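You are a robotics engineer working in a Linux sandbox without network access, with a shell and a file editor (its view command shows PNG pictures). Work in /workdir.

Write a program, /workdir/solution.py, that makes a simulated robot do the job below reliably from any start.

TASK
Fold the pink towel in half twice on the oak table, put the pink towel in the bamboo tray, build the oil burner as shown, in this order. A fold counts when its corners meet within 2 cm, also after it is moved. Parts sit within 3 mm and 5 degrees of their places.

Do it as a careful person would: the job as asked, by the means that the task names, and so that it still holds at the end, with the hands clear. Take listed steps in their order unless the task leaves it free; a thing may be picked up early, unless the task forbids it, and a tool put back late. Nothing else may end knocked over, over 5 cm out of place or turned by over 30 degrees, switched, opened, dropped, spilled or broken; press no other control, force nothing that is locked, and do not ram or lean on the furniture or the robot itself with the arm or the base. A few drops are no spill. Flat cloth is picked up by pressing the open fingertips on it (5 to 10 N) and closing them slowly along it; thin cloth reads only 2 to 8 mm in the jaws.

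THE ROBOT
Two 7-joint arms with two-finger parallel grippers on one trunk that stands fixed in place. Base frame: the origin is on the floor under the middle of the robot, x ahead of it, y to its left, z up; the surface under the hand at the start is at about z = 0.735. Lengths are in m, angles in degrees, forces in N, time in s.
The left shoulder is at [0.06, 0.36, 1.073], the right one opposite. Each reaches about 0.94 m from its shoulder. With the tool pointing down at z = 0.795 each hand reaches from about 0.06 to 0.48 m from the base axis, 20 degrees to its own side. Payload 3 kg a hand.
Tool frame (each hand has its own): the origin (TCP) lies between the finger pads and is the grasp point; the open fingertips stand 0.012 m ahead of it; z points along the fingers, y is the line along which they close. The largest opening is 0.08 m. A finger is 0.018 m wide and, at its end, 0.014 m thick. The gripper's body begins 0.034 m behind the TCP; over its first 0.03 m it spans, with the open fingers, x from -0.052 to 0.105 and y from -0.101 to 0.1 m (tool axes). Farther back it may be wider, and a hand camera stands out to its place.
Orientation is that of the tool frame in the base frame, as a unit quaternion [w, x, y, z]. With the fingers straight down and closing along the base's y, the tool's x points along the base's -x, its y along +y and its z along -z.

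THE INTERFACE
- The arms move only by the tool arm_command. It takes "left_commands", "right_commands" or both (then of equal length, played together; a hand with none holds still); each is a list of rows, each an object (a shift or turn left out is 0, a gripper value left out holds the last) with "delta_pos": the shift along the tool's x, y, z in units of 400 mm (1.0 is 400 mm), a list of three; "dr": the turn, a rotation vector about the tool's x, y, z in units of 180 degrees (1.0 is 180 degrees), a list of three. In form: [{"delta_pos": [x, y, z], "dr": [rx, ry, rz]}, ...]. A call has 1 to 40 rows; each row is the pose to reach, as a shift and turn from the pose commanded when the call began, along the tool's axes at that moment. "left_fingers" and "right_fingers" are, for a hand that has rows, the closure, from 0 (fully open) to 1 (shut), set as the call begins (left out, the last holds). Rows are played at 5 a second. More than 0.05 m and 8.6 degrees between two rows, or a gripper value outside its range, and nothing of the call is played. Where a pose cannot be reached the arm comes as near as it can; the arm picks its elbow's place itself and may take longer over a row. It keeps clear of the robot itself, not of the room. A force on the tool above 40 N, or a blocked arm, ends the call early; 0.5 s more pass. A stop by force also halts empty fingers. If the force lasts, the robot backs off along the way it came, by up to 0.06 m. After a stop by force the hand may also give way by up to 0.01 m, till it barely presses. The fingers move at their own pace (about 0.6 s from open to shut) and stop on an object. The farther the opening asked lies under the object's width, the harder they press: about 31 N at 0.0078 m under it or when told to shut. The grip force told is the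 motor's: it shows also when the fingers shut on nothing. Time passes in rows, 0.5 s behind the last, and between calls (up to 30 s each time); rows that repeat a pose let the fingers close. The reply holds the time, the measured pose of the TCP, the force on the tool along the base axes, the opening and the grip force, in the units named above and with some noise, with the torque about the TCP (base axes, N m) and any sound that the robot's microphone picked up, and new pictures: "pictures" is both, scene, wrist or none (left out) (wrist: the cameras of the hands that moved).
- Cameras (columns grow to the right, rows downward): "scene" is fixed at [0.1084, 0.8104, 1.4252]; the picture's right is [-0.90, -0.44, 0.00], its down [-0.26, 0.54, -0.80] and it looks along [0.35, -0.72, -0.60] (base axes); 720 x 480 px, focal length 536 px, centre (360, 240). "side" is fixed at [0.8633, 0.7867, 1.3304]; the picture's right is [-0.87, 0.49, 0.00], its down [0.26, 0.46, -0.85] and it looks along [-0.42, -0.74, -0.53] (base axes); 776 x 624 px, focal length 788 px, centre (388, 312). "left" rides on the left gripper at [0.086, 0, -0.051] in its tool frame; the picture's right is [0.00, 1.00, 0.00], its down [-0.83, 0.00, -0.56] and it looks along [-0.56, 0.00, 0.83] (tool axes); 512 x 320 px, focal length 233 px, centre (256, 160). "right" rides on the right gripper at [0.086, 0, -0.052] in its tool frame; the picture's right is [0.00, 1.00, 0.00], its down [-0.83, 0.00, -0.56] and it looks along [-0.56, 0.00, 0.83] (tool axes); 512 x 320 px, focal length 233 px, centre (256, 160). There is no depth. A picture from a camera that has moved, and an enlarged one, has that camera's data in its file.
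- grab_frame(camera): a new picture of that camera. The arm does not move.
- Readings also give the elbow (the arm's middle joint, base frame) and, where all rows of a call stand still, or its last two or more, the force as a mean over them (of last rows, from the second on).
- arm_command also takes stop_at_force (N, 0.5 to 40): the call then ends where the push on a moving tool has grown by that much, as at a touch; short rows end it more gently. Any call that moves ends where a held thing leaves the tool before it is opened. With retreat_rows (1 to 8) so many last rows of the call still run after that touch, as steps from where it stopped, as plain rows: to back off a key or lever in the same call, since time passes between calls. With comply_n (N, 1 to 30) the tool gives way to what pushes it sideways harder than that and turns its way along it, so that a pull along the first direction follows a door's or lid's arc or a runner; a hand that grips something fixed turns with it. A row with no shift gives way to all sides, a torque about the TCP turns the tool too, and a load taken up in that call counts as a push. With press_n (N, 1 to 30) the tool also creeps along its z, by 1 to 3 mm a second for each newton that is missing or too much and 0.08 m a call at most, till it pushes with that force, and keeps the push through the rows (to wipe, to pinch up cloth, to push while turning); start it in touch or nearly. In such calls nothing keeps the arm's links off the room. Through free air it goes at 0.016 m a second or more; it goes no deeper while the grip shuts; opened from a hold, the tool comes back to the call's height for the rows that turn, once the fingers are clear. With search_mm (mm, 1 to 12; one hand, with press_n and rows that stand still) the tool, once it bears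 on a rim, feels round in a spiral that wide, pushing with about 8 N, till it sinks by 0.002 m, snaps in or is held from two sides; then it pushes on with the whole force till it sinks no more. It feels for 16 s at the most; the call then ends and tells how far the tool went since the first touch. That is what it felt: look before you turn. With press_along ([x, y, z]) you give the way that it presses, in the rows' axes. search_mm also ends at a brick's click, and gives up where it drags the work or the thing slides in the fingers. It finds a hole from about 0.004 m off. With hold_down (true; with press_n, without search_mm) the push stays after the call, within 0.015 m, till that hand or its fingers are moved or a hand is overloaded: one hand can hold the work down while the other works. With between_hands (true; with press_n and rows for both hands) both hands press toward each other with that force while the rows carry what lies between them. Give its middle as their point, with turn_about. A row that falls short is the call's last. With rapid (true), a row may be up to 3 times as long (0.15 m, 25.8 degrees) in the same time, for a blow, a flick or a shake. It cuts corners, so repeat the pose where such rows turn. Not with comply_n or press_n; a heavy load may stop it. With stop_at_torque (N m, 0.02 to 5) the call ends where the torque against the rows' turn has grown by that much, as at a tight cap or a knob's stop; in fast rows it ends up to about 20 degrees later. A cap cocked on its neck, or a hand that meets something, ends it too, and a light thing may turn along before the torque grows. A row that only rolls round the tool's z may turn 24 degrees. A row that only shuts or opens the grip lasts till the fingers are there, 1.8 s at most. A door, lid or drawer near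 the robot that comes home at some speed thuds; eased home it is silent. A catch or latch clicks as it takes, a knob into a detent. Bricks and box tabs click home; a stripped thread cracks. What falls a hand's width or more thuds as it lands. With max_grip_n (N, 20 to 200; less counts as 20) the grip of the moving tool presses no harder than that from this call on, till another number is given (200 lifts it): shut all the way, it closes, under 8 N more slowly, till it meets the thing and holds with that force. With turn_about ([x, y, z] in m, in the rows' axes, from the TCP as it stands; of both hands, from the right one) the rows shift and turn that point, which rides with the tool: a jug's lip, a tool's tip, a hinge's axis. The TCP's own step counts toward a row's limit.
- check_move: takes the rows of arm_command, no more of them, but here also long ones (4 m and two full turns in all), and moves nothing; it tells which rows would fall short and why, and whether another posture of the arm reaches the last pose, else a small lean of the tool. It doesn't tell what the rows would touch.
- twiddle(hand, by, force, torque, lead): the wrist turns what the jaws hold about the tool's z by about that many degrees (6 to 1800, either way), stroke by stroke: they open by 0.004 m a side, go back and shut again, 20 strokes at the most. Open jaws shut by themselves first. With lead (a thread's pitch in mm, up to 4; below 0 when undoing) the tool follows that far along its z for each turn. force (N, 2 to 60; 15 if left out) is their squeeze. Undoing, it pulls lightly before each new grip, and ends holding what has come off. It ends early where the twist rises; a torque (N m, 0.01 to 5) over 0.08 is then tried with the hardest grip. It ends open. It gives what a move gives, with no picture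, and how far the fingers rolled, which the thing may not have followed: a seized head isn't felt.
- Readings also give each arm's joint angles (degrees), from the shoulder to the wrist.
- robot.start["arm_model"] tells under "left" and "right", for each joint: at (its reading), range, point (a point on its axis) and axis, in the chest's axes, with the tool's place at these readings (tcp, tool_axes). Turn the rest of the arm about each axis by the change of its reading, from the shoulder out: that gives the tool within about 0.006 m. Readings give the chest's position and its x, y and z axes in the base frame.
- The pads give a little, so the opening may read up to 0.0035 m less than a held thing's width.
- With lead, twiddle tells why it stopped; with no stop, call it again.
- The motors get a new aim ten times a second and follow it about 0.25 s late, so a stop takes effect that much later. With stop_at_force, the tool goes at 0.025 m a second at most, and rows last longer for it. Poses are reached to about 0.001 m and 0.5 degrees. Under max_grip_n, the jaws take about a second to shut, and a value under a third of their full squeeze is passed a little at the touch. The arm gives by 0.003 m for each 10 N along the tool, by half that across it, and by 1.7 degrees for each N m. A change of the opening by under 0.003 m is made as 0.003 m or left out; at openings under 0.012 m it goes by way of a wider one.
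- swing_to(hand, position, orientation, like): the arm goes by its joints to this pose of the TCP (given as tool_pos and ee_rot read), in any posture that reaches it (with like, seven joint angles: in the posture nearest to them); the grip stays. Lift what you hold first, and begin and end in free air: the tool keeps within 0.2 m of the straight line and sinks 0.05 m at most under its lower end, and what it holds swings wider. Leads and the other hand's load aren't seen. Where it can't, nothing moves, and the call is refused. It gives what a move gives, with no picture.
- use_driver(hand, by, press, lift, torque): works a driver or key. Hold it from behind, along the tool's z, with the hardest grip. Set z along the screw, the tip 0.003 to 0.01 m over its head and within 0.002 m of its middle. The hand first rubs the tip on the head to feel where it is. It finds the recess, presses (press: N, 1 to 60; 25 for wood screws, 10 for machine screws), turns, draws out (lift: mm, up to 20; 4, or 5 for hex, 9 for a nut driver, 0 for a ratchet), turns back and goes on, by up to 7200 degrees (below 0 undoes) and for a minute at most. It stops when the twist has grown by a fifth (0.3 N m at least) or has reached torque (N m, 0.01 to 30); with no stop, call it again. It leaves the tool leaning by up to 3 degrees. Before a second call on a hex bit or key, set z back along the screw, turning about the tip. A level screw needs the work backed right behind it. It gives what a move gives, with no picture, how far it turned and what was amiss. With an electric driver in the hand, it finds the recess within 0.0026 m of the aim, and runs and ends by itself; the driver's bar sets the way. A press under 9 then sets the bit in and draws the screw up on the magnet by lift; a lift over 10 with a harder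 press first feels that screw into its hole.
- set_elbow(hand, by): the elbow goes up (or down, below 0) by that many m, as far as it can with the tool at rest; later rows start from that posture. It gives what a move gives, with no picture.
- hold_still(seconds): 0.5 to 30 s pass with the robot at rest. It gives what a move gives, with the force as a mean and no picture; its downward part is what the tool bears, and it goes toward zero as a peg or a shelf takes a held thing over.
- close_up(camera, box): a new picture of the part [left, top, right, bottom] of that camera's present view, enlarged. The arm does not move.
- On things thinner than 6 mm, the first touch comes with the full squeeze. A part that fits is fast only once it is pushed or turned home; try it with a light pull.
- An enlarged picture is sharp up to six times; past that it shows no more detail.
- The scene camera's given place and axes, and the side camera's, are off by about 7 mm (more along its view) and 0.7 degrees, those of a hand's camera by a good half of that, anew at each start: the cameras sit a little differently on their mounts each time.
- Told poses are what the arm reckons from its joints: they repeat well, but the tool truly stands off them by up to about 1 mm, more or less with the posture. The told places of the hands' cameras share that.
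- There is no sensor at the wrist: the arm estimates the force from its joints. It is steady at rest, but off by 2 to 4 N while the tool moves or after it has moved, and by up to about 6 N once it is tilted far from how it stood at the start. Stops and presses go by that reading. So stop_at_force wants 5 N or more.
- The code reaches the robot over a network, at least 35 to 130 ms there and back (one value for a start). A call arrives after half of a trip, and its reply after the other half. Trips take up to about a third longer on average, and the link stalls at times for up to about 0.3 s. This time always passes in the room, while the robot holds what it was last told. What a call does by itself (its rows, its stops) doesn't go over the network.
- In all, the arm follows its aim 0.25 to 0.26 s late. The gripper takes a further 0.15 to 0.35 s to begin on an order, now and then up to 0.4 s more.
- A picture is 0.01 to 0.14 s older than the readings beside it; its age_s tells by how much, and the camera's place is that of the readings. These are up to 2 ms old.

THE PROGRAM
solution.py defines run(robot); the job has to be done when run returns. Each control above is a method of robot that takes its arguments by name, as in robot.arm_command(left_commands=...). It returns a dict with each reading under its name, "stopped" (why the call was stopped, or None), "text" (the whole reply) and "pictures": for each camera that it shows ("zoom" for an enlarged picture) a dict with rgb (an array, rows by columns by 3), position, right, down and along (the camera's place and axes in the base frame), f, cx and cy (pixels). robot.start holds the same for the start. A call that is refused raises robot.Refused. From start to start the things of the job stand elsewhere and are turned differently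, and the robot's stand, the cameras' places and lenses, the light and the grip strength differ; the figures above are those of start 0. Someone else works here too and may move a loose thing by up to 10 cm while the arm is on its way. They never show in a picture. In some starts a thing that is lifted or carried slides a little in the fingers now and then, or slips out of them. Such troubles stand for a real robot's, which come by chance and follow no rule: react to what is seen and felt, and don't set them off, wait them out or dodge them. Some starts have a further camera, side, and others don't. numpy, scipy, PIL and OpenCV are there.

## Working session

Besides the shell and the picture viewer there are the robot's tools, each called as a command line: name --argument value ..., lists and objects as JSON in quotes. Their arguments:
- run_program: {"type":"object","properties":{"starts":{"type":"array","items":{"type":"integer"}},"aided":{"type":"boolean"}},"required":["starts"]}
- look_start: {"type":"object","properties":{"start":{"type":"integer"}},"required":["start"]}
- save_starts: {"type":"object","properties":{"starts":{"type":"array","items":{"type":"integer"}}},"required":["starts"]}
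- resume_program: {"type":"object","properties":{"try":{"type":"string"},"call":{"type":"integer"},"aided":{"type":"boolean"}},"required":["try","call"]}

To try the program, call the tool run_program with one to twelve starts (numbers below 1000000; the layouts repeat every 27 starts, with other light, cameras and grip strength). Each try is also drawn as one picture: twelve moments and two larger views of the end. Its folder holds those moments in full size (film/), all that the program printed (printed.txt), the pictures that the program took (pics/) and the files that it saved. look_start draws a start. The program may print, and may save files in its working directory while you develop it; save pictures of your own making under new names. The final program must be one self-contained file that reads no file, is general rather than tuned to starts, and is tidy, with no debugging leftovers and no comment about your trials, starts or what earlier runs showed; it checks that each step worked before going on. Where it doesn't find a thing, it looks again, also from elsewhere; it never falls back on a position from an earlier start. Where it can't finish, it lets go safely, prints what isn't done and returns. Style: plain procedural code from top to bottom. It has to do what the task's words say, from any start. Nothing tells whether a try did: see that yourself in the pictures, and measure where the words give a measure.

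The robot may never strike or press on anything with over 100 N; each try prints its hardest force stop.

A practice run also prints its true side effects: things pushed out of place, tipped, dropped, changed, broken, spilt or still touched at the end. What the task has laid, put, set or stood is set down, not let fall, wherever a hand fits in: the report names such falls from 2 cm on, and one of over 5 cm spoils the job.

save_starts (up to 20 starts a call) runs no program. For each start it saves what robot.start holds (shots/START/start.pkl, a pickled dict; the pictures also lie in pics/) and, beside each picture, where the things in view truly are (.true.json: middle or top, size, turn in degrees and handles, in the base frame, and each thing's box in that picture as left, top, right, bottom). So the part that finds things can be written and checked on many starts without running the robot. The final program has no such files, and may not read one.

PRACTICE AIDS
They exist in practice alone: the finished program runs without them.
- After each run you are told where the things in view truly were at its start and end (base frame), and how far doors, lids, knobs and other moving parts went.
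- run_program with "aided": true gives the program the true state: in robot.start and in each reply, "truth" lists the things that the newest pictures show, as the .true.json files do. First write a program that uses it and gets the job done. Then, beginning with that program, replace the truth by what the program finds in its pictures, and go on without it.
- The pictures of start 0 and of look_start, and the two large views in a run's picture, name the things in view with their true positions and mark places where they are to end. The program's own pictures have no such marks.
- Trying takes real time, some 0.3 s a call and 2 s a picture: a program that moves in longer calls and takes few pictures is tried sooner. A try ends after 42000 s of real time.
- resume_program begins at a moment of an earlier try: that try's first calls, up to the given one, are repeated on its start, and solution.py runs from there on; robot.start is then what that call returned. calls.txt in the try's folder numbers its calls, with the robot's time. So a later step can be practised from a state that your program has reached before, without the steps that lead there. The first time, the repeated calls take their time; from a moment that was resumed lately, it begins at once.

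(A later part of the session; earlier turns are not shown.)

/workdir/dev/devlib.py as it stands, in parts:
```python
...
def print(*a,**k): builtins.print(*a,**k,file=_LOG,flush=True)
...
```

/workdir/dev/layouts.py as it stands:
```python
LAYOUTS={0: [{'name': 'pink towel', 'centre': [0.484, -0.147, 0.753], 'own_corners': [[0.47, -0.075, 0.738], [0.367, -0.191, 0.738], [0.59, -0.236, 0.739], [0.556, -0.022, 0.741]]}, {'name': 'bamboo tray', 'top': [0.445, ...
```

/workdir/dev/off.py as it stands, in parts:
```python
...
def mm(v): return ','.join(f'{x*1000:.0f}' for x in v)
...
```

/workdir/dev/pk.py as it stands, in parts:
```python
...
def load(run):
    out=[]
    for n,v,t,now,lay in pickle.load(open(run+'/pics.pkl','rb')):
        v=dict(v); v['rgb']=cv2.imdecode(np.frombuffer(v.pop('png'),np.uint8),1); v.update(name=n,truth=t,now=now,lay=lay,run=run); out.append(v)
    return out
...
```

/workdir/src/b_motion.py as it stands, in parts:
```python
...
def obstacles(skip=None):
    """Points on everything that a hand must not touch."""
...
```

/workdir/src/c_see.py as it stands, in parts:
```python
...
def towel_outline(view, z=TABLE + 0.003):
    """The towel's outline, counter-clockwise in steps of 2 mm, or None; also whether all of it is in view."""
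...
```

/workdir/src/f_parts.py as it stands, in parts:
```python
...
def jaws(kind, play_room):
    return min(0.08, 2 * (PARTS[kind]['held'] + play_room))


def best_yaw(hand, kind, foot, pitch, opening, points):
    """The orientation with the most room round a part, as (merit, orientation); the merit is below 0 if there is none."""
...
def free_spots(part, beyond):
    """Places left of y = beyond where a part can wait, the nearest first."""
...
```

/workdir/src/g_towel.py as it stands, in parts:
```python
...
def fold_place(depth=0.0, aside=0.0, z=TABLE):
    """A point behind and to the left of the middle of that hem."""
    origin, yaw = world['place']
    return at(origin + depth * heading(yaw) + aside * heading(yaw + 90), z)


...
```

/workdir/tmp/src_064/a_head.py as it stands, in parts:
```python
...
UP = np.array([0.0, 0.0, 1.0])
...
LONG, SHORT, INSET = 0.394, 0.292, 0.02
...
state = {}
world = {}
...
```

```bash
cd /workdir && cat src/e_survey.py src/f_parts.py
```

```text
# ---------------------------------------------------------------- looking

def placed(hand, picture, tool):
    return dict(mounted(picture, tool, state[hand + ' mount']), gap=gap(hand))


def snap(hand, name=''):
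    view = placed(hand, call('grab_frame', camera=hand)['pictures'][hand], pose(hand))
    keep(name, hand, view)  # DEV
    return view


def make_way(hand):
    if not gripping([hand]):
        park(hand)


def look_at(hand, target, distance, name='', yaws=(0, -30, 30, -60, 60, -90, 90), pitches=(21, 30, 10, 40, 0, -10, -20), opening=None):
    """Take a picture from above, with the target clear of the fingers."""
    make_way(OTHER[hand])
    points, stands = obstacles(), []
    for yaw in yaws:
        for pitch in pitches:
            R = down(yaw, pitch)
            p = target - R @ (distance * unit([-0.365, 0, 0.931]) + CAMERA)
            stands.append((strain(hand, p, R) + max(0, 0.02 - clearance(p, R, 0.08, points)), len(stands), p, R))
    travel({hand: min(stands)[2:]}, 0.9, opening and {hand: opening}, rest=1)
    return snap(hand, name)


def survey():
    """Calibrate the hands' cameras and find the table, the leaflet and the bamboo tray."""
    shots = [(hand, state['now']['pictures'][hand], pose(hand)) for hand in HANDS]
    for enough, stands in ((0.6, ((0.62, 0.3, 30), (0.52, 0.25, 5), (0.42, 0.33, 30))),
                           (0.4, ((0.48, 0.42, 35), (0.55, 0.18, 20), (0.68, 0.22, 0)))):
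        for x, y, pitch in stands:
            travel({hand: (np.array([x, y * SIDE[hand], 1.12]), down(0, pitch)) for hand in HANDS}, 1.05, rest=2)
            shots += [(hand, call('grab_frame', camera=hand)['pictures'][hand], pose(hand)) for hand in HANDS]
        for hand in HANDS:
            state[hand + ' mount'] = np.median([fit_mount(picture, gap(hand))[0] for by, picture, _ in shots if by == hand], 0)
        views = [placed(*shot) for shot in shots]
        for (hand, _, _), view in zip(shots, views): keep('survey', hand, view)  # DEV
        world.clear()
        edge, _, table = find_shape(views, (1, 0, 0), TABLE, table_edges)
        world.update(front=edge[0], middle=edge[1])
        foot, yaw, leaflet = find_shape(views, (-0.7, 0, 1), TABLE, leaflet_edge, np.arange(-24, 25, 1.5), 0.2)
        world['leaflet'] = foot, yaw
        centre, yaw, bamboo = find_shape(views, (0.3, 0.4, 0.3), TABLE + 0.02, bamboo_edges, np.arange(-9, 10, 3))
        world['bamboo'] = centre, yaw
        note_survey(table, leaflet, bamboo)  # DEV
        if table > 0.4 and leaflet > enough and bamboo > 0.3:
            return
    raise Trouble('the table, the leaflet or the bamboo tray was not found')


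def find_bamboo():
    """Look at the bamboo tray once more and note its place."""
    view = look_at('right', world['bamboo'][0], 0.36, 'bamboo', opening=0.08)
    centre, yaw, score = find_shape([view], (0.3, 0.4, 0.3), TABLE + 0.02, bamboo_edges, world['bamboo'][1] + np.arange(-9, 10, 3))
    note_bamboo(centre, yaw, score)  # DEV
    if score > 0.3:
        world['bamboo'] = centre, yaw


def level_at(p):
    """The height of what a loose part stands on."""
    return TABLE + 0.004 * (inside(p, *world['tray'], 0.27, 0.22) > 0)


def amber_map(views):
    """How much of a bottle's amber glass is seen above each place on the table."""
    maps = []
    for view in views:
        r, g, b = cv2.split(cv2.GaussianBlur(view['rgb'].astype(np.float32), (0, 0), 0.6))
        amber = np.clip(np.minimum(6 * (r - 1.45 * g), 12 * (g - 1.1 * b)) / (r + 20), 0, 1)
        amber *= on_table(locate(view, pixel_grid(view), TABLE), -0.008) & ~ndimage.binary_dilation(towel_mask(view), iterations=4)
        amber[hidden_mask(view)] = np.nan
        maps += [ndimage.maximum_filter(ndimage.gaussian_filter(sample(amber, project(view, table_map(z))), 1.5, truncate=2), 5)
                 for z in (0.745, 0.758, 0.772)]
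    return seen_mean(np.array(maps))


def likeliest_part(views, kind, taken):
    """The likeliest place of a kind of part, away from those taken, and its score."""
    shape, grid = PARTS[kind], table_map(TABLE)
    if kind == 'bottle':
        hints = amber_map(views)
    else:
        rim = circle(ORIGIN, shape['radius'])
        hints = match(from_above(views, shape['colour'], TABLE + 0.002 + shape['height']), lambda yaw: rim)[0]
    hints[~on_table(grid) | (inside(grid, *world['bamboo'], 0.284, 0.23) > -0.015)] = 0
    fits = [(grid[0, 0], 0)]
    for _ in range(5):
        cell = np.unravel_index(np.argmax(hints), hints.shape)
        guess = at(grid[cell], level_at(grid[cell]))
        fits += [(foot, score * np.sqrt(max(hints[cell], 0))) for foot, score in (fit_part(view, kind, guess, 0.012) for view in views)
                 if all(apart(foot, part['foot']) > PARTS[part['kind']]['radius'] + 0.01 for part in taken)]
        hints[np.linalg.norm(grid - grid[cell], axis=2) < 0.03] = 0
    return max(fits, key=lambda fit: fit[1])


def move_base(centre, yaw):
    """Note a new place of the base; the parts that are built in go with it."""
    before, was = world.get('base', (centre, yaw))
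    turn = (yaw - was + 90) % 180 - 90
    for part in world['parts']:
        if part['built']:
            part['foot'] = centre + Rotation.from_euler('z', turn, degrees=True).apply(part['foot'] - before)
    world['base'] = centre, was + turn


def find_parts():
    """Find the parts tray, the base and all the parts that are not yet built in."""
    built = [part for part in world.get('parts', []) if part['built']]
    missing = sorted(ORDER[len(built):], key=lambda kind: -PARTS[kind]['radius'])
    park('right')
    views = []
    for stands in (((0.2, 0.42), (0.32, 0.42), (0.32, 0.15), (0.2, 0.15)), ((0.1, 0.0), (0.38, 0.0), (0.38, 0.3), (0.1, 0.3))):
        world['parts'] = list(built)
        for depth, across in stands:
            p = np.array([np.clip(world['front'] + depth, 0.42, 0.66), world['middle'] + across, 1.04])
            travel({'left': (p, down(0, 30))}, 1.04, {'left': 0.08}, rest=2)
            views.append(snap('left', 'parts'))
        *world['tray'], tray = find_shape(views, (-1, 0, 0.5), TABLE + 0.009, tray_edges, np.arange(-90, 90, 2))
        centre, yaw, base = find_shape(views, TEAL, TABLE + 0.018, lambda yaw: base_edges(ORIGIN, yaw), np.arange(-90, 90, 3))
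        move_base(centre, yaw)
        scores = [tray, base]
        for kind in missing:
            foot, score = likeliest_part(views, kind, world['parts'])
            world['parts'].append(dict(kind=kind, foot=foot, built=False))
            scores.append(score)
        note_parts(scores)  # DEV
        if min(scores) > 0.3:
            return
    raise Trouble('not all parts of the oil burner were found')


# ---------------------------------------------------------------- handling the burner's parts

def grip_point(kind, foot, R):
    """Where the hand holds an upright part; a tilted hand holds it higher, to keep its fingertips clear."""
    shape = PARTS[kind]
    return foot + UP * (shape['height'] - shape['depth'] + 0.012 * (abs(R[2, 2]) - 1) + 0.009 * abs(R[2, 0]))


def jaws(kind, play_room):
    return min(0.08, 2 * (PARTS[kind]['held'] + play_room))


def best_yaw(hand, kind, foot, pitch, opening, points):
    """The orientation with the most room round a part, as (merit, orientation); the merit is below 0 if there is none."""
    options = [(-1, None)]
    for yaw in SIDE[hand] * np.arange(-220, 101, 10):
        R = down(yaw, pitch)
        p = grip_point(kind, foot, R)
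        if max(strain(hand, p + UP * z, R) for z in (0, 0.06, 0.12)) < 0.005:
            room = min(clearance(p + UP * z, R, opening, points) for z in (0, 0.03, 0.06))
            options.append((-1 if room < 0.003 else 0.01 + min(room, 0.015) - abs(yaw + 40 * SIDE[hand]) * 2e-5 - abs(pitch) * 1e-4, R))
    return max(options, key=lambda option: option[0])


def plan_carry(part, goal):
    """A hand and its orientations for picking a part up and for setting it down at the goal, or None."""
    kind, points = part['kind'], obstacles(part)
    for hand in HANDS:
        plans = []
        for pitch in (0, 10, -10, 20, -20, 30, -30, 40):
            pick = best_yaw(hand, kind, part['foot'], pitch, jaws(kind, 0.012), points)
            put = best_yaw(hand, kind, goal, pitch, jaws(kind, 0.006), points)
            if min(pick[0], put[0]) > 0:
                plans.append((pick[0] + put[0], pick[1], put[1]))
        if plans:
            return hand, *max(plans, key=lambda plan: plan[0])[1:]
    return None


def holds(hand, kind):
    return abs(gap(hand) - 2 * PARTS[kind]['held'] + 0.0015) < 0.004


def pick_up(part, hand, R):
    """Look closely at a part and grip it. False if it is not where it was."""
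    kind = part['kind']
    park(OTHER[hand])
    travel({hand: (grip_point(kind, part['foot'], R) + UP * 0.06, R)}, 0.9, {hand: jaws(kind, 0.012)}, rest=1)
    foot, score = fit_part(snap(hand, 'pre ' + kind), kind, part['foot'], 0.014)
    note_fit('pre', kind, foot, score)  # DEV
    if score < 0.42:
        return False
    part['foot'], p = foot, grip_point(kind, foot, R)
    if move({hand: (p + UP * 0.035, R)}) and move({hand: (p, R)}, step=0.005, stop_at_force=8):
        foot, score = fit_part(snap(hand, 'at ' + kind), kind, foot, 0.002)
        note_fit('at', kind, foot, score)  # DEV
        if score > 0.35 and apart(foot, p) < 0.004:
            stay([hand], 1, {hand: 0}, max_grip_n=20)
            if holds(hand, kind):
                return True
            stay([hand], 1, {hand: jaws(kind, 0.012)})
    rise([hand], 0.06)
    return False


def set_down(part, hand, R, foot, seated):
    """Lower the held part till it bears, feel for its seat if it stands high, and let go. Notes whether it sank home."""
    p = grip_point(part['kind'], foot, R)
    if move({hand: (p + UP * 0.015, R)}, step=0.01, rest=1):
        move({hand: (p - UP * 0.004, R)}, step=0.0015, stop_at_force=5)
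    note_depth(hand, p)  # DEV
    if seated and pose(hand)[0][2] > p[2] + 0.003 and holds(hand, part['kind']):
        stay([hand], 3, press_n=6, search_mm=5, press_along=(R.T @ -UP).tolist())
        note_depth(hand, p)  # DEV
    part.update(foot=at(pose(hand)[0], foot[2]), home=seated and pose(hand)[0][2] < p[2] + 0.0035)
    stay([hand], 1, {hand: jaws(part['kind'], 0.006)})
    rise([hand], 0.05)


def carry(part, goal, seated=False):
    """Take a part to the place goal(). False if there is no way to; after a mishap the parts are found anew."""
    plan = plan_carry(part, goal())
    if plan is None:
        return False
    hand, pick, put = plan
    kind = part['kind']
    note_plan(part, plan)  # DEV
    if pick_up(part, hand, pick):
        over = grip_point(kind, goal(), put) + UP * 0.03
        if travel({hand: (over, put)}, pose(hand)[0][2] + 0.025, rest=1, load=part) and holds(hand, kind):
            if not seated or find_seat(part, hand, put, goal):
                set_down(part, hand, put, goal(), seated)
                return True
        let_go(hand)
    find_parts()
    return True


def let_go(hand):
    """Open a hand, after lowering what it holds till it bears."""
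    if 0.0015 < gap(hand) < 0.07 and state['now'][hand + '_grip_force'] > 8:
        p, R = pose(hand)
        move({hand: (at(p, TABLE + 0.015), R)}, step=0.003, stop_at_force=6)
    stay([hand], 1, {hand: min(0.08, gap(hand) + 0.02)})
    rise([hand], 0.05)


def free_spots(part, beyond):
    """Places left of y = beyond where a part can wait, the nearest first."""
    radius, points = PARTS[part['kind']]['radius'], obstacles(part)
    points = points[points[:, 2] < 0.83]
    others = [other['foot'] for other in world['parts'] if other is not part]
    spots = [np.array([world['front'] + depth, world['middle'] + across, 0.0])
             for depth in np.arange(0.08, 0.5, 0.02) for across in np.arange(0.0, 0.55, 0.02)]
    spots = [at(p, level_at(p)) for p in spots
             if p[1] > beyond and strain('left', at(p, 0.83), down(-40)) == 0
             and np.linalg.norm((points - p)[:, :2], axis=1).min() > radius + 0.014
             and inside(p, *world['base'], 0.17, 0.08) < -radius - 0.04 and all(apart(p, foot) > 0.085 for foot in others)]
    return sorted(spots, key=lambda p: apart(p, part['foot']))


def set_aside(part, beyond):
    if not any(carry(part, lambda: spot) for spot in free_spots(part, beyond)[:40:3]):
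        raise Trouble('the ' + part['kind'] + ' cannot be moved')


def make_room():
    """Move the parts that stand where the towel and the hands that fold it have to go."""
    def limit(part):
        shape = PARTS[part['kind']]
        return fold_place()[1] + LONG / 2 + shape['radius'] + (0.145 if shape['height'] > 0.03 else 0.04)

    for _ in range(12):
        in_the_way = [part for part in world['parts'] if part['foot'][1] < limit(part)
                      and part['foot'][0] - PARTS[part['kind']]['radius'] < fold_place()[0] + 0.33]
        if not in_the_way:
            return
        part = max(in_the_way, key=lambda part: part['foot'][1])
        set_aside(part, limit(part) + 0.01)
    raise Trouble('no room could be made for the towel')


# ---------------------------------------------------------------- building the burner

def seat_for(kind):
    """Where the foot of the next part of this kind belongs."""
    centre, yaw = world['base']
    if kind != 'bottle':
        return centre + UP * (0.0545 if kind == 'dish' else -0.006)
    taken = sum(part['built'] and part['kind'] == 'bottle' for part in world['parts'])
    return centre + (-0.06 if taken else 0.06) * heading(yaw) - UP * 0.006


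def fit_base(view, part=None):
    """Refine the base's place from a picture, leaving out what the parts hide. True if it is seen there."""
    view = dict(view, **{'in the way': [(other['kind'], other['foot']) for other in world['parts'] if other['built'] or other is part]})
    centre, yaw, score = fit_shape(view, base_edges, world['base'][0], 0.012, world['base'][1] + np.arange(-6, 7, 3))
    note_base(centre, yaw, score)  # DEV
    if score > 0.5:
        move_base(centre, yaw)
    return score > 0.25


def inspect_base(hand, part=None):
    """Look at the base from its long side, searching for it if it has moved. Returns the picture."""
    for _ in range(3):
        centre, yaw = world['base']
        yaws = sorted((yaw + 90 + turn for turn in (-360, -180, 0, 180)), key=lambda yaw: abs(yaw + 40 * SIDE[hand]))[:2]
        view = look_at(hand, centre, 0.2, 'base', [yaw + turn for turn in (0, 30, -30) for yaw in yaws], (0, -10, 45, -20))
        if fit_base(view, part):
            return view
        views = [view, look_at(hand, centre, 0.36, 'base')]
        move_base(*find_shape(views, TEAL, centre[2], lambda yaw: base_edges(ORIGIN, yaw), np.arange(-90, 90, 3))[:2])
    raise Trouble('the base of the oil burner was not found')


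def find_seat(part, hand, R, goal):
    """With a part held over its seat, check the base's place once more and follow it. False if the part is lost."""
    kind = part['kind']
    part['foot'] = pose(hand)[0] - grip_point(kind, ORIGIN, R)
    if fit_base(snap(hand, 'over ' + kind), part):
        return True
    inspect_base(hand)
    return travel({hand: (grip_point(kind, goal(), R) + UP * 0.03, R)}, 0.85, rest=1, load=part) and holds(hand, kind)


def sits(view, part, seat):
    """Whether a part sank home and is seen in its place. All but the tealight have a seat that centres them."""
    foot, score = fit_part(view, part['kind'], seat, 0.012)
    note_fit('seated', part['kind'], foot, score, seat)  # DEV
    return part.get('home') and score > 0.3 and apart(foot, seat) < (0.0025 if part['kind'] == 'tealight' else 0.006)


def build_in(kind):
    """Put one part of this kind in its place on the base and see that it sits."""
    for _ in range(6):
        part = min((part for part in world['parts'] if part['kind'] == kind and not part['built']),
                   key=lambda part: apart(part['foot'], seat_for(kind)))
        if not carry(part, lambda: seat_for(kind), seated=True):
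            set_aside(part, -1)
        view = inspect_base('left', part)
        if any(part is other for other in world['parts']) and sits(view, part, seat_for(kind)):
            part.update(foot=seat_for(kind), built=True)
            return
    raise Trouble('the ' + kind + ' does not sit in its place')


def build_burner():
    find_parts()
    inspect_base('left')
    for kind in ORDER:
        build_in(kind)
```

```bash
cd /workdir && cat src/c_see.py; cut -c1-220 runs/074_start41/log.txt | tail -40; cat dev/hooks.py | head -150
```

```text
# ---------------------------------------------------------------- cameras

def project(view, points):
    d = np.asarray(points, float) - view['position']
    depth = np.maximum(d @ view['along'], 1e-3)
    return np.stack([view['cx'] + view['f'] * (d @ view['right']) / depth,
                     view['cy'] + view['f'] * (d @ view['down']) / depth], -1)


def rays(view, pixels):
    pixels = np.asarray(pixels, float)
    return (view['along'] + (pixels[..., :1] - view['cx']) / view['f'] * view['right']
            + (pixels[..., 1:] - view['cy']) / view['f'] * view['down'])


def locate(view, pixels, z):
    """Where the rays through these pixels meet the level z."""
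    ray = rays(view, pixels)
    return view['position'] + ray * (z - view['position'][2]) / np.minimum(ray[..., 2:], -1e-3)


def sample(image, pixels):
    """The image's values at pixels (any shape by 2); NaN outside it."""
    flat = np.asarray(pixels, np.float32).reshape(-1, 2) - 0.5
    count = len(flat)
    grid = np.pad(flat, ((0, -count % 512), (0, 0))).reshape(-1, 512, 2)
    values = cv2.remap(image, grid, None, cv2.INTER_LINEAR, borderValue=(np.nan,) * 4)
    return values.reshape(-1, *image.shape[2:])[:count].reshape(*np.shape(pixels)[:-1], *image.shape[2:])


def fill_hull(mask, view, points):
    cv2.fillConvexPoly(mask, cv2.convexHull(project(view, points).round().astype(np.int32)), 1)


def finger_mask(view):
    """The pixels that the fingers hide."""
    p, R = view['tool']
    mask = np.zeros(view['rgb'].shape[:2], np.uint8)
    for side in (-1, 1):
        corners = [(x * wide, side * (view['gap'] / 2 + y), z) for z, wide, thick in ((0.013, 0.0105, 0.0155), (-0.04, 0.014, 0.03))
                   for x in (-1, 1) for y in (-0.0015, thick)]
        fill_hull(mask, view, p + np.array(corners) @ R.T)
    return mask > 0


def on_table(points, margin=0.0):
    depth, across = points[..., 0] - world['front'], points[..., 1] - world['middle']
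    return (depth > margin) & (depth < 0.68 - margin) & (np.abs(across) < 0.6 - margin)


def pixel_grid(view):
    rows, columns = view['rgb'].shape[:2]
    return np.stack(np.meshgrid(np.arange(columns) + 0.5, np.arange(rows) + 0.5), -1)


# ---------------------------------------------------------------- seeing the towel

def pinkness(view):
    r, g, b = cv2.split(cv2.GaussianBlur(view['rgb'].astype(np.float32), (0, 0), 0.8))
    return (r - g - 1.3 * np.abs(g - b)) / (r + 30)


def towel_mask(view):
    pink = pinkness(view)
    pink[~on_table(locate(view, pixel_grid(view), TABLE), -0.05)] = -1
    core = ndimage.binary_opening(pink > 0.13, iterations=2)
    loose = ndimage.binary_opening(pink > 0.03)
    labels, count = ndimage.label(loose)
    if not core.any():
        return core
    loose = ndimage.binary_fill_holes(labels == 1 + np.argmax(ndimage.sum(core, labels, range(1, count + 1))))
    level = ndimage.maximum_filter(ndimage.median_filter(pink, 3), 7) / 2 - 0.04
    return loose & (ndimage.binary_erosion(loose, iterations=3) | (pink > level))


def towel_outline(view, z=TABLE + 0.003):
    """The towel's outline, counter-clockwise in steps of 2 mm, or None; also whether all of it is in view."""
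    mask = towel_mask(view)
    if mask.sum() < 300:
        return None, False
    hidden = finger_mask(view)
    hidden[[0, -1]] = hidden[:, [0, -1]] = True
    whole = not (ndimage.binary_dilation(mask, iterations=2) & hidden).any()
    fine = cv2.resize(cv2.GaussianBlur(mask.astype(np.float32), (0, 0), 0.7), None, fx=3, fy=3) > 0.45
    contour = max(cv2.findContours(fine.astype(np.uint8), cv2.RETR_EXTERNAL, cv2.CHAIN_APPROX_NONE)[0], key=len)
    points = locate(view, (contour[:, 0] + 0.5) / 3, z)
    points = ndimage.uniform_filter1d(points, 7, axis=0, mode='wrap')
    if signed_area(points) < 0:
        points = points[::-1]
    run = np.r_[0, np.cumsum(np.linalg.norm(np.diff(points, axis=0), axis=1))]
    steps = np.arange(0, run[-1], 0.002)
    return np.stack([np.interp(steps, run, points[:, k]) for k in range(3)], 1), whole


def signed_area(points):
    x, y = points[:, 0], points[:, 1]
    return float(x @ np.roll(y, -1) - y @ np.roll(x, -1)) / 2


def turning(edge, reach):
    """By how many degrees an outline turns left at each point, seen over this many steps to either side."""
    a, b = edge - np.roll(edge, reach, 0), np.roll(edge, -reach, 0) - edge
    return np.degrees(np.arctan2(a[:, 0] * b[:, 1] - a[:, 1] * b[:, 0], (a * b).sum(1)))


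def outline_corners(edge):
    """Convex corners of an outline as (index, how much like a corner of flat cloth it is)."""
    near, far = turning(edge, 5), turning(edge, 16)
    peaks = np.nonzero((near + far == ndimage.maximum_filter1d(near + far, 31, mode='wrap')) & (far > 40))[0]
    return [(i, min(near[i], far[i], 80) / 80 - max(0, abs(near[i] - far[i]) - 12) / 80 - max(0, far[i] - 110) / 60) for i in peaks]


def corner_at(edge, index):
    """The tip of a corner, where its two sides meet, and the directions of the next side and the one before."""
    sides = [edge[(index + way * np.arange(3, 18)) % len(edge)] for way in (1, -1)]
    ahead, behind = (unit(side[8:].mean(0) - side[:7].mean(0)) for side in sides)
    middles = [side.mean(0) for side in sides]
    run = np.linalg.lstsq(np.stack([ahead, -behind], 1), middles[1] - middles[0], rcond=None)[0][0]
    tip = middles[0] + run * ahead
    return (tip if apart(tip, edge[index]) < 0.008 else edge[index]), ahead, behind


def corner_near(edge, guess, reach):
    """The outline's corner that is nearest to a guess, or None."""
    corners = [] if edge is None else [index for index, _ in outline_corners(edge) if apart(edge[index], guess) < reach]
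    return corner_at(edge, min(corners, key=lambda index: apart(edge[index], guess))) if corners else None


def box_of(edge):
    """The smallest rectangle round an outline (corners from the near right on), its sides and how full it is."""
    corners = cv2.boxPoints(cv2.minAreaRect(edge[:, :2].astype(np.float32) * 1000)) / 1000
    corners = np.array(sorted((at(p, TABLE) for p in corners), key=lambda p: bearing(p - at(corners.mean(0), TABLE))))
    sides = sorted(apart(corners[1], corners[k]) for k in (0, 2))
    return corners, sides[::-1], signed_area(edge) / np.prod(sides)


def hem_pairs(edge):
    """Pairs of corners that may end one hem, the likeliest first, as (score, first index, second index)."""
    corners, pairs = outline_corners(edge), []
    for i, first in corners:
        for j, second in corners:
            run = np.roll(edge, -i, 0)[:(j - i) % len(edge) + 1]
            length = apart(edge[i], edge[j])
            if 0.15 < length < 0.42:
                bulge = np.abs(np.cross(run - edge[i], unit(edge[j] - edge[i]))[:, 2]).max()
                detour = len(run) * 0.002 / length - 1
                across = abs(edge[i, 1] - edge[j, 1])
                pairs.append((first + second + 2 * length + 4 * across - 12 * bulge - 2 * detour, i, j))
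    return sorted(pairs, reverse=True)


survey [0.8  0.91 0.6 ] layout 14 table 3,4 bamboo 1,3 leaflet 1,-5
@18 parts [0.98 0.98 0.73 0.71 0.92 0.64 0.58]
@21 chimney l yaws -40,-40 pitch -0 dz -0.5 @33 bottle l yaws -40,-40 pitch 10 dz -0.1 Not done: folding the towel and putting it in the tray; building the oil burner. Reason: the tealight cannot be moved
END t 117.1 calls 50
PICS=[]
def keep(name,hand,view):
    r=state.get('last',{}); v=dict(view,hand=hand); v['png']=cv2.imencode('.png',v.pop('rgb'))[1].tobytes()
    PICS.append((name,v,r.get('truth'),{k:x for k,x in state['now'].items() if k not in('pictures','truth','text','arm_model')},dict(state.get('lay',{}),call=state.get('calls'),world={k:x for k,x in copy.deepcopy(world).items() if k!='heap'})))
    if name in('spread','strip','packet','tray','half','top'):
        t=truth('pink towel')
        if t:
            c=np.array(t[0]['own_corners']); state['c']=c
            if name=='strip':
                l=np.argsort(c[:,1]); r=sorted(l[:2],key=lambda k:c[k,2]); l=sorted(l[2:],key=lambda k:-c[k,2]); state['roles']=o=r+l; q=np.array([rel(p) for p in c])
                print(f"@{state['calls']} STRIP L {mm(q[o[2]]-q[o[3]])} R {mm(q[o[1]]-q[o[0]])}")
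            elif name in('packet','tray'):
                o=state.get('roles',np.argsort(c[:,2])); off=(t[0]['centre']-world['bamboo'][0])[:2]; tr=abs(off[1])<.1
                q=np.array([(p[1],-p[0]) if tr else rel(p) for p in c])[o]
                print(f"@{state['calls']} {'TRAY' if tr else 'PACKET'} spread {mm([max(apart(p,q) for p in c for q in c)])} :",' '.join(mm(p-q[0]) for p in q[1:]),'| at',mm(off))
            elif name=='spread': print(f"@{state['calls']} t={state['now']['t']} spread: open {t[0]['lies_open']}",' '.join(mm(rel(p)) for p in c))
def dump(): pickle.dump(PICS,open('pics.pkl','wb'))
def truth(name=None): return [x for x in state.get('last',{}).get('truth') or [] if name in (None,x['name'])]
_call=call
def call(name,**a):
    state['calls']=state.get('calls',0)+1; r=_call(name,**a)
    if r.get('pictures'): state['last']=r
    return r
def lay(name): return [t for t in LAYOUTS[state['lay']['n']] if t['name']==name]
def guess_layout(T):
    return min(LAYOUTS,key=lambda s:sum(min([apart(t.get('centre',t.get('top')),u.get('centre',u.get('top'))) for u in LAYOUTS[s] if u['name']==t['name']] or [0]) for t in T))
def note_survey(*sc):
    o=f'survey {np.round(sc,2)}'
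    if 'lay' in state:
        b=lay('bamboo tray')[0]; b=np.array(b.get('top') or b['centre']); o+=f" layout {state['lay']['n']} table {mm([world['front']-b[0]+.2,world['middle']-b[1]-.345])} bamboo {mm((world['bamboo'][0]-b)[:2])}"
        for t in lay('oil burner leaflet'): o+=f" leaflet {mm((world['leaflet'][0]-t['centre']+.0965*heading(t['yaw']+90))[:2])}"
    print(o)
def note_parts(sc): print(f"@{state['calls']} parts",np.round(sc,2))
def near_true(kind,p):
    c=[t for t in truth() if KIND.get(t['name'])==kind]
    return min(c,key=lambda t:apart(t['centre'],p)) if c else None
def note_fit(tag,kind,foot,score,seat=None):
    t=near_true(kind,foot); e=apart(foot,t['centre']) if t else 0
    if seat is not None:
        B=truth('burner base'); o=''
        if t and B: o=f" true: tilt {t['tilt']} foot {t['foot_top_z'][0]} r {mm([apart(t['centre'],B[0]['centre'])])}"
        print(f"  {kind} seat off {mm1([apart(foot,seat)])} q {score:.2f}"+o)
    elif score<.5 or e>.0025: print(f"  {tag} {kind} q {score:.2f} err {mm1([e])}",t and t['tilt'])
def note_plan(part,plan): print(f"@{state['calls']} {part['kind']} {plan[0][0]} yaws {yaw_of(plan[0],plan[1]):.0f},{yaw_of(plan[0],plan[2]):.0f} pitch {np.degrees(np.arcsin(plan[1][2,0])):.0f}",end=' ')
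def note_depth(hand,p): print('dz',mm1([pose(hand)[0][2]-p[2]]),end=' ')
def note_base(c,yaw,score):
    B=truth('burner base'); print(f"[base {score:.2f} {mm1([apart(c,B[0]['centre'])]) if B else ''}]",end='')
def note_grip(tag,h): print(f"  @{state['calls']} taut {mm([apart(pose('left')[0],pose('right')[0])])} gaps {mm1([gap(h) for h in HANDS])}" if tag=='taut' else f"@{state['calls']} {tag} gap {mm1([gap(h)])} z {mm(pose(h)[0][2:])}")
def note_shift(h,s,m): print(f"  {h[0]} shift {mm(s[:2])} ({mm1([np.median(m)])})",end=' ')
def note_hem(score,a,b,plans,qa,qb): print(f"  hem {score:.2f} {mm(rel(a))} {mm(rel(b))} len {mm([apart(a,b)])} q {qa:.2f} {qb:.2f} {''.join('-' if not p else 'P' if p[1] else 'B' for p in plans.values())}")
def note_one(h,tip,inward):
    t=truth('pink towel'); print(f"  @{state['calls']} one {h[0]} {mm(rel(tip))} dir {bearing(inward):.0f}",t and 'true '+mm([min(apart(tip,c) for c in t[0]['own_corners'])]))
def note_half(cs):
    c=state.get('c'); print('  half',[None if k is None else mm(rel(k[0]))+('' if c is None else ' err '+mm((k[0]-min(c,key=lambda p:np.linalg.norm(p-k[0])))[:2])) for k in cs])
def note_tips(h,l,r,a,b):
    t=truth('pink towel'); z=t and [min(t[0]['own_corners'],key=lambda c:apart(c,p)) for p in(a,b)]
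    print(f'  tips {h[0]}:{l:.2f},{r:.2f}',z and mm([apart(z[0],a),apart(z[1],b)]))
def note_miss(ends): print(f"  @{state['calls']} MISS {miss(ends):.1f}",*(mm(pose(h)[0]-e[0]) for h,e in ends.items()))
def note_before(k):
    for h in HANDS[k-1:]: snap(h,'before%d'%k)
    t=truth('pink towel')
    if t:
        c=np.array(t[0]['own_corners']); q=np.array([rel(p) for p in c])
        if k==1:
            l=np.argsort(c[:,1]); o=sorted(l[:2],key=lambda k:c[k,2])+sorted(l[2:],key=lambda k:-c[k,2])
            print(f"@{state['calls']} BEFORE L {mm(q[o[2]]-q[o[3]])},{mm([c[o[2],2]-TABLE])} R {mm(q[o[1]]-q[o[0]])},{mm([c[o[1],2]-TABLE])}")
        else:
            o=state['roles']; print(f"@{state['calls']} BEFORE",*(f'{mm(q[j]-q[o[0]])},{mm([c[j,2]-TABLE])}' for j in o[1:]),'hand',mm(np.array(rel(pose('right')[0]))-q[o[0]]))
def note_after(k):
    for h in HANDS[k>1:]: snap(h,'after%d'%k)
def note_box(sides,fill): print(f'  box {mm(sides)} fill {fill:.2f}')
def note_spot(d,r): print(f'  spot D {mm([d])} room {mm([r])}',end='')
def note_top(s,c):
    t=truth('pink towel'); o=''
    if t and 'roles' in state: b=np.array(rel(t[0]['own_corners'][state['roles'][0]])); o=f" ref-BR {mm(rel(s)-b)} BR {mm(b)}"
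    print('  top',mm(np.subtract(rel(s),rel(c)))+o)
def note_joints(t,h,over=0):
    j=state['now'][h+'_joint angles']
    if abs(j[4])>=over: print(f"  {t} {h[0]} {np.round(j).astype(int).tolist()}",end='\n' if 'to' in t else ' ')
def rel(p): o,y=world['place']; return [(np.array(p)-o)@heading(y),(np.array(p)-o)@heading(y+90)]
def note_spread(x):
    t=truth('pink towel'); c=t and t[0]['own_corners']; print('  est',mm([x]),'true',c and mm([max(apart(p,q) for p in c for q in c)]))
def note_bamboo(c,yaw,q): print(f"  bamboo {mm((c-world['bamboo'][0])[:2])} {yaw-world['bamboo'][1]:.0f} q {q:.2f}")
_shut=shut_on_cloth
def shut_on_cloth(h,f):
    r=_shut(h,f); note_grip({5:'bite',6:'edge',8:'gather'}[f],h); return r
CAP=750
class Cap(Exception): pass
_snap=snap
def snap(h,name=''):
    if state['now']['t']>CAP and name in('spread','tip','base','parts','strip'): raise Cap()
    return _snap(h,name)
_run=run
def run(robot):
    if robot.start.get('truth'): state['lay']={'n':guess_layout(robot.start['truth'])}
    try: _run(robot)
    except Cap: print('NOTE cap')
    except Exception: print(traceback.format_exc())
    finally: print('END t',state['now']['t'],'calls',state.get('calls')); dump()
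```

```bash
cd /workdir && ls dev; cat dev/full.sh dev/off.py dev/res.py; sed -n 1,60p dev/devlib.py; python3 - <<'E'
import sys; sys.path.insert(0,'dev')
exec(open('dev/layouts.py').read()) if __import__('os').path.exists('dev/layouts.py') else None
for t in LAYOUTS[14]: print(t)
E
```

```text
aid.py
b1.py
c0.py
c1.py
calls.py
col.py
crop.py
devlib.py
e1.py
e10.py
e11.py
e12.py
e13.py
e14.py
e2.py
e3.py
e4.py
e5.py
e6.py
e7.py
e8.py
e9.py
f1.py
f2.py
f3.py
f4.py
f5.py
final.py
free.py
full.sh
g1.py
g10.py
g11.py
g2.py
g3.py
g4.py
g5.py
g6.py
g7.py
g8.py
g9.py
h2.py
heaps.py
hooks.py
k1.py
kit.py
lay.py
layouts.py
lg.sh
lib0.py
loop.py
mk.sh
mont.py
nob.py
off.py
pk.py
res.py
room.py
shear.py
show.py
st.py
sum.sh
t1.py
t10.py
t2.py
t3.py
t4.py
t5.py
t6.py
t7.py
t8.py
t9.py
tab.py
tl.py
ts.sh
tt.py
x.sh
x1.py
x10.py
x11.py
x12.py
x2.py
x3.py
x4.py
x5.py
x6.py
x7.py
x8.py
x9.py
y1.py
z1.py
z2.py
z3.py
z4.py
z5.py
z6.py
#!/bin/bash
cd /workdir; dev/mk.sh src/[b-h]_*.py dev/layouts.py dev/hooks.py "$@"
# offline access to the solution's parts
import sys,glob; sys.path.insert(0,'/workdir/dev')
from pk import load
from mont import mont
from layouts import LAYOUTS
for f in sorted(glob.glob('/workdir/src/[a-e]_*.py')): exec(compile(open(f).read(),f,'exec'))
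def mm(v): return ','.join(f'{x*1000:.0f}' for x in v)
def mm1(v): return ','.join(f'{x*1000:.1f}' for x in v)
KIND={'unlit tealight':'tealight','burner chimney':'chimney','oil dish':'dish','geranium oil bottle':'bottle'}
def prep(v):
    h=v['hand']; state['now']=v['now']
    if 'tool' not in v: v['tool']=pose(h); v['gap']=gap(h)
    for k in('position','right','down','along'): v[k]=np.array(v[k],float)
    L=LAYOUTS[v['lay']['n']]; b=[t for t in L if t['name']=='bamboo tray'][0]; b=np.array(b.get('top') or b['centre'])
    world.update(bamboo=(at(b,.755),0),front=b[0]-.2,middle=b[1]+.345); return v
def views(pat,*names):
    for r in sorted(glob.glob('/workdir/runs/'+pat)):
        try: V=load(r)
        except FileNotFoundError: continue
        for v in V:
            if not names or v['name'].startswith(names): yield prep(v)
def bgr(v): return v['rgb'][:,:,::-1].copy()
def draw(im,v,P,col=(255,0,0),closed=True):
    cv2.polylines(im,[((project(v,P)-.5)*16).round().astype(np.int32)],closed,col,1,cv2.LINE_AA,4)
def label(im,v,P,s,col=(255,0,0)):
    u,w=project(v,P); cv2.circle(im,(int(u),int(w)),3,col,1); cv2.putText(im,s,(int(u)+4,int(w)),0,.4,col)
def tag(v): return v['run'].split('/')[-1].replace('_start','/')+' '+v['name']

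def true_of(v,name):
    return [t for t in LAYOUTS[v['lay']['n']] if t['name']==name]
_M={}
def calibrated(V):
    out=[]
    for v in V:
        k=(v['run'],v['hand'])
        if k not in _M:
            m,q=fit_mount({k:x for k,x in v.items() if k!='gap'},v['gap']); _M[k]=m
            if q<.4: print('weak mount',k,q)
        out.append(mounted(v,v['tool'],_M[k]))
    return out
# res.py RUN NAME index extra.py : build solution.py that resumes with the world of that picture
import sys,subprocess; sys.path.insert(0,'/workdir/dev')
from pk import load
import numpy as np,pickle,glob,os
W={}
for r in sorted(glob.glob('/workdir/runs/'+sys.argv[1])):
    A=load(r); V=[v for v in A if v['name']==sys.argv[2]]
    if not V: continue
    v=V[int(sys.argv[3])]; M={}
    for u in A:
        p,R=u['tool']; al=np.array([-0.5623,0,0.8269]); ri=R.T@u['right']
        M[u['hand']+' mount']=np.r_[R.T@(u['position']-p),np.arcsin(np.cross([0,1,0],ri)@al)]
    S=[u for u in A if u['name']=='strip' and u['now']['t']<=v['now']['t']]
    if S:
        c=np.array([t for t in S[-1]['truth'] if t['name']=='pink towel'][0]['own_corners']); l=np.argsort(c[:,1]); M['roles']=sorted(l[:2],key=lambda k:c[k,2])+sorted(l[2:],key=lambda k:-c[k,2])
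    W[round(v['now']['t'],1)]=dict(v['lay'],M=M,joints=None); print(os.path.basename(r),'call',v['lay']['call'],'t',v['now']['t'])
open('/workdir/tmp/res_w.py','w').write('WORLDS=pickle.loads(%r)\n'%pickle.dumps(W)+'''
def _run(robot):
    state.update(robot=robot,now=robot.start,calls=0)
    L=WORLDS[min(WORLDS,key=lambda t:abs(t-robot.start['t']))]; world.update(L['world']); state['lay']={'n':L['n']}; state.update(L['M'])
    robot.start=dict(robot.start,**{'left_joint angles':[7,7,6,108,-1,65,13],'right_joint angles':[7,7,5,110,-1,63,12]})
    job()
''')
subprocess.run(['/workdir/dev/full.sh','tmp/res_w.py',*sys.argv[4:]])
import builtins, pickle, time, copy, traceback, warnings
_LOG=open('log.txt','w')
def print(*a,**k): builtins.print(*a,**k,file=_LOG,flush=True)
def mm(v): return ','.join(f'{x*1000:.0f}' for x in v)
def mm1(v): return ','.join(f'{x*1000:.1f}' for x in v)
def extra(r): return ' '.join(l for l in r['text'].split('\n') if not l.startswith(('left_','right_','chest','t:','left joints','right joints','head pan','stops so far')))
def log_reply(r,options={}):
    import re
    e=re.sub(r'stops so far: \d+, the hardest at \d+ N','',extra(r)).strip().replace('; the commanded pose is now the measured one','').replace(' (the readings are from after the stop)','')
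    if e and not ('stop_at_force' in options and 'limit' not in e and 'left the tool' not in e and 'reach' not in e): print(f"  [@{state.get('calls')} {e[:250]}]")
KIND={'unlit tealight':'tealight','burner chimney':'chimney','oil dish':'dish','geranium oil bottle':'bottle'}
{'name': 'pink towel', 'centre': [0.593, 0.058, 0.754], 'own_corners': [[0.547, 0.117, 0.738], [0.511, -0.036, 0.738], [0.724, 0.027, 0.74], [0.595, 0.181, 0.751]]}
{'name': 'bamboo tray', 'top': [0.495, -0.285, 0.74], 'yaw': -90.0}
{'name': 'burner base', 'centre': [0.618, 0.281, 0.746], 'yaw': -89.0, 'foot_top_z': [0.739, 0.753]}
{'name': 'unlit tealight', 'centre': [0.499, 0.272, 0.747], 'yaw': 32.0, 'foot_top_z': [0.739, 0.755]}
{'name': 'burner chimney', 'centre': [0.517, 0.343, 0.773], 'yaw': -89.0, 'foot_top_z': [0.739, 0.807]}
{'name': 'oil dish', 'centre': [0.338, 0.194, 0.745], 'yaw': 5.0, 'foot_top_z': [0.735, 0.756]}
{'name': 'geranium oil bottle', 'centre': [0.365, 0.315, 0.765], 'yaw': 80.0, 'foot_top_z': [0.735, 0.796]}
{'name': 'geranium oil bottle', 'centre': [0.386, 0.573, 0.765], 'yaw': -41.0, 'foot_top_z': [0.735, 0.796]}
{'name': 'burner parts tray', 'centre': [0.54, 0.289, 0.739], 'yaw': -89.0, 'foot_top_z': [0.735, 0.744]}
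{'name': 'oil burner leaflet', 'centre': [0.839, 0.116, 0.868], 'yaw': -92.0, 'foot_top_z': [0.735, 1.0]}
```

View /workdir/runs/074_start41/film.png

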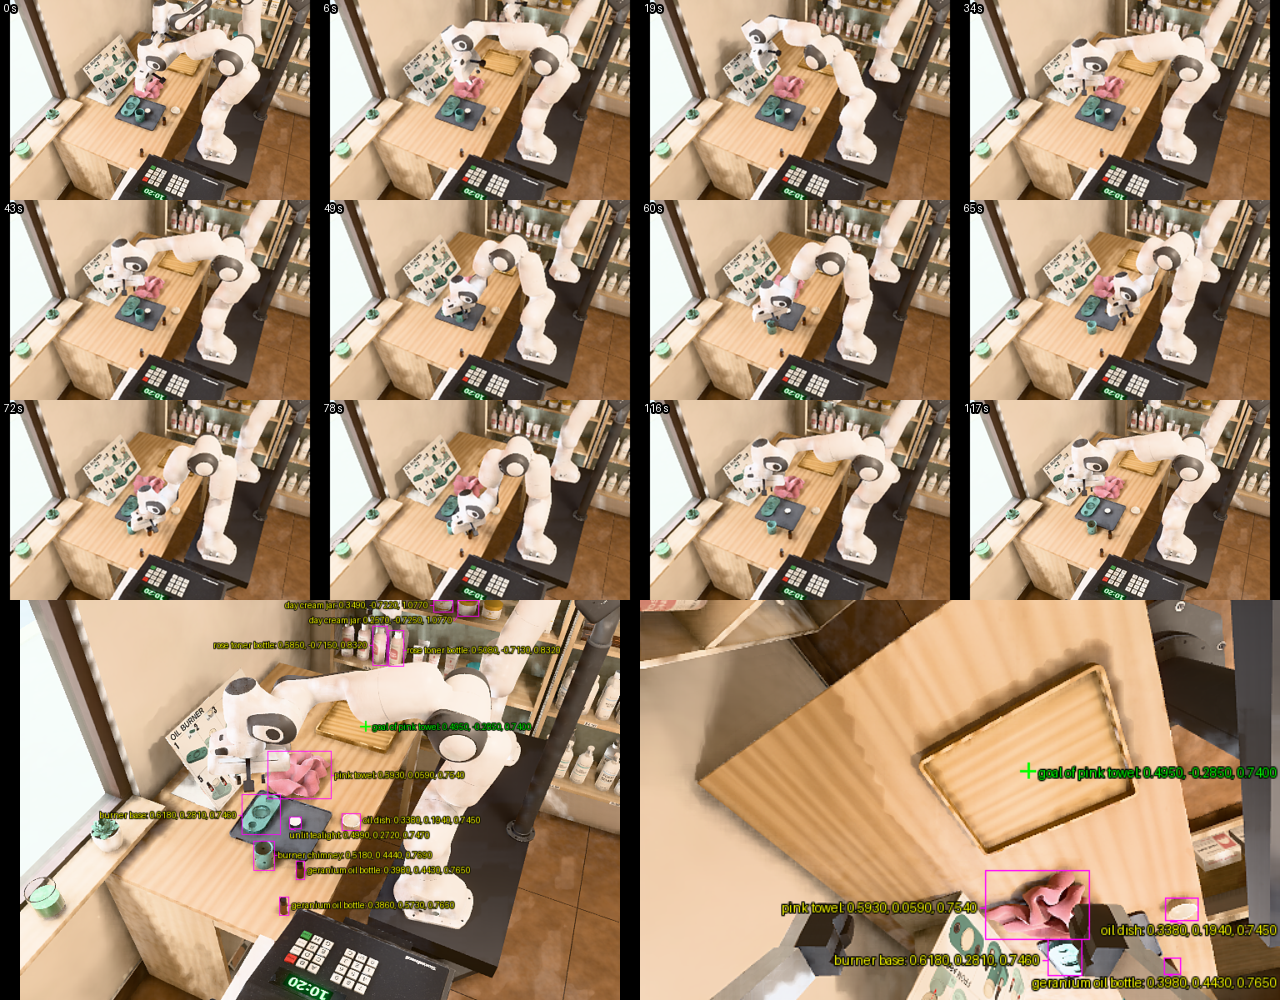

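```bash
cd /workdir && cat > dev/m1.py <<'E'
exec(open('/workdir/dev/off.py').read())
exec(open('/workdir/src/f_parts.py').read())
exec(open('/workdir/src/g_towel.py').read())
V=load('/workdir/runs/074_start41')
print([v['name'] for v in V])
v=V[-1]; world.clear(); world.update(v['lay']['world']); state['now']=v['now']
h=[u for u in V if u['name']=='heap'][-1]
edge=towel_outline(h)[0]
heap = np.concatenate([edge.mean(0) + (edge[::3] - edge.mean(0)) * share for share in np.arange(0.2, 1.01, 0.1)])
world['heap'] = np.concatenate([heap + UP * z for z in (0.005, 0.025)])
for p in world['parts']: print(p)
print(world['place'],world['tray'],world['base'])
b=[p for p in world['parts'] if p['kind']=='bottle' and p['foot'][1]<.5][0]; b['foot']=np.array([.398,.443,.735])
part=[p for p in world['parts'] if p['kind']=='tealight'][0]
lim=fold_place()[1] + LONG / 2+.019+.04
sp=free_spots(part,lim+.01); print(lim,len(sp),[mm(s) for s in sp])
pts=obstacles(part)
for pitch in (0,10,-10,20,-20,30):
    print(pitch,best_yaw('left','tealight',part['foot'],pitch,jaws('tealight',.012),pts)[0],[round(best_yaw('left','tealight',s,pitch,jaws('tealight',.006),pts)[0],3) for s in sp[:40:3]])
E
python3 dev/m1.py
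```

```text
['survey', 'survey', 'survey', 'survey', 'survey', 'survey', 'survey', 'survey', 'parts', 'parts', 'parts', 'parts', 'heap', 'pre chimney', 'at chimney', 'pre bottle', 'at bottle']
{'kind': 'chimney', 'foot': array([0.5183, 0.4438, 0.735 ]), 'built': False, 'home': False}
{'kind': 'dish', 'foot': array([0.33697804, 0.19444657, 0.735     ]), 'built': False}
{'kind': 'tealight', 'foot': array([0.49844718, 0.27267101, 0.739     ]), 'built': False}
{'kind': 'bottle', 'foot': array([0.36401205, 0.31532586, 0.735     ]), 'built': False}
{'kind': 'bottle', 'foot': array([0.38475833, 0.57237231, 0.735     ]), 'built': False}
(array([0.34367178, 0.043     , 0.735     ]), np.float64(-6.661379908611778)) [array([0.54 , 0.29 , 0.744]), np.float64(2.0)] (array([0.618, 0.282, 0.753]), np.float64(-90.0))
0.29900000000000043 134 ['618,444,735', '638,444,735', '718,324,735', '618,464,735', '718,344,735', '598,484,735', '458,504,735', '638,464,735', '718,364,735', '618,484,735', '718,384,735', '678,444,735', '658,464,735', '598,504,735', '478,524,735', '638,484,735', '458,524,735', '718,404,735', '738,364,735', '558,524,735', '618,504,735', '678,464,735', '698,444,735', '578,524,735', '738,384,735', '658,484,735', '718,424,735', '638,504,735', '598,524,735', '498,544,735', '518,544,735', '478,544,735', '738,404,735', '538,544,735', '758,364,735', '698,464,735', '678,484,735', '558,544,735', '618,524,735', '718,444,735', '658,504,735', '758,384,735', '578,544,735', '738,424,735', '638,524,735', '598,544,735', '698,484,735', '758,404,735', '718,464,735', '498,564,735', '518,564,735', '478,564,735', '678,504,735', '538,564,735', '778,364,735', '738,444,735', '618,544,735', '558,564,735', '658,524,735', '758,424,735', '778,384,735', '578,564,735', '718,484,735', '638,544,735', '698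,504,735', '738,464,735', '598,564,735', '778,404,735', '678,524,735', '758,444,735', '498,584,735', '518,584,735', '478,584,735', '538,584,735', '658,544,735', '618,564,735', '558,584,735', '778,424,735', '718,504,735', '738,484,735', '698,524,735', '578,584,735', '758,464,735', '638,564,735', '678,544,735', '598,584,735', '778,444,735', '498,604,735', '518,604,735', '478,604,735', '658,564,735', '738,504,735', '618,584,735', '538,604,735', '718,524,735', '758,484,735', '558,604,735', '698,544,735', '778,464,735', '578,604,735', '638,584,735', '678,564,735', '598,604,735', '738,524,735', '758,504,735', '718,544,735', '658,584,735', '778,484,735', '618,604,735', '698,564,735', '678,584,735', '638,604,735', '758,524,735', '738,544,735', '778,504,735', '718,564,735', '658,604,735', '698,584,735', '758,544,735', '778,524,735', '678,604,735', '738,564,735', '718,584,735', '698,604,735', '778,544,735', '758,564,735', '738,584,735', '718,604,735', '778,564,735', '758,584,735', '738,604,735', '778,584,735', '758,604,735', '778,604,735']
0 -1 [-1, np.float64(0.018), -1, np.float64(0.025), np.float64(0.024), np.float64(0.025), np.float64(0.017), np.float64(0.025), np.float64(0.025), np.float64(0.025), np.float64(0.024), np.float64(0.024), np.float64(0.025), np.float64(0.025)]
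10 -1 [-1, np.float64(0.018), -1, np.float64(0.024), np.float64(0.022), np.float64(0.024), np.float64(0.017), np.float64(0.024), np.float64(0.021), np.float64(0.024), np.float64(0.018), np.float64(0.02), np.float64(0.024), np.float64(0.024)]
-10 -1 [-1, np.float64(0.018), -1, np.float64(0.022), np.float64(0.022), np.float64(0.024), np.float64(0.022), np.float64(0.024), np.float64(0.024), np.float64(0.024), np.float64(0.023), np.float64(0.023), np.float64(0.024), np.float64(0.024)]
20 -1 [np.float64(0.01), np.float64(0.021), -1, np.float64(0.022), np.float64(0.022), np.float64(0.022), np.float64(0.015), np.float64(0.022), np.float64(0.021), np.float64(0.022), np.float64(0.021), np.float64(0.022), np.float64(0.023), np.float64(0.023)]
-20 -1 [-1, np.float64(0.02), np.float64(0.012), np.float64(0.021), np.float64(0.021), np.float64(0.021), np.float64(0.02), np.float64(0.022), np.float64(0.021), np.float64(0.021), np.float64(0.022), np.float64(0.022), np.float64(0.023), np.float64(0.022)]
30 -1 [np.float64(0.012), np.float64(0.02), -1, np.float64(0.021), np.float64(0.021), np.float64(0.021), np.float64(0.016), np.float64(0.021), np.float64(0.02), np.float64(0.021), np.float64(0.02), np.float64(0.021), np.float64(0.021), np.float64(0.021)]
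```

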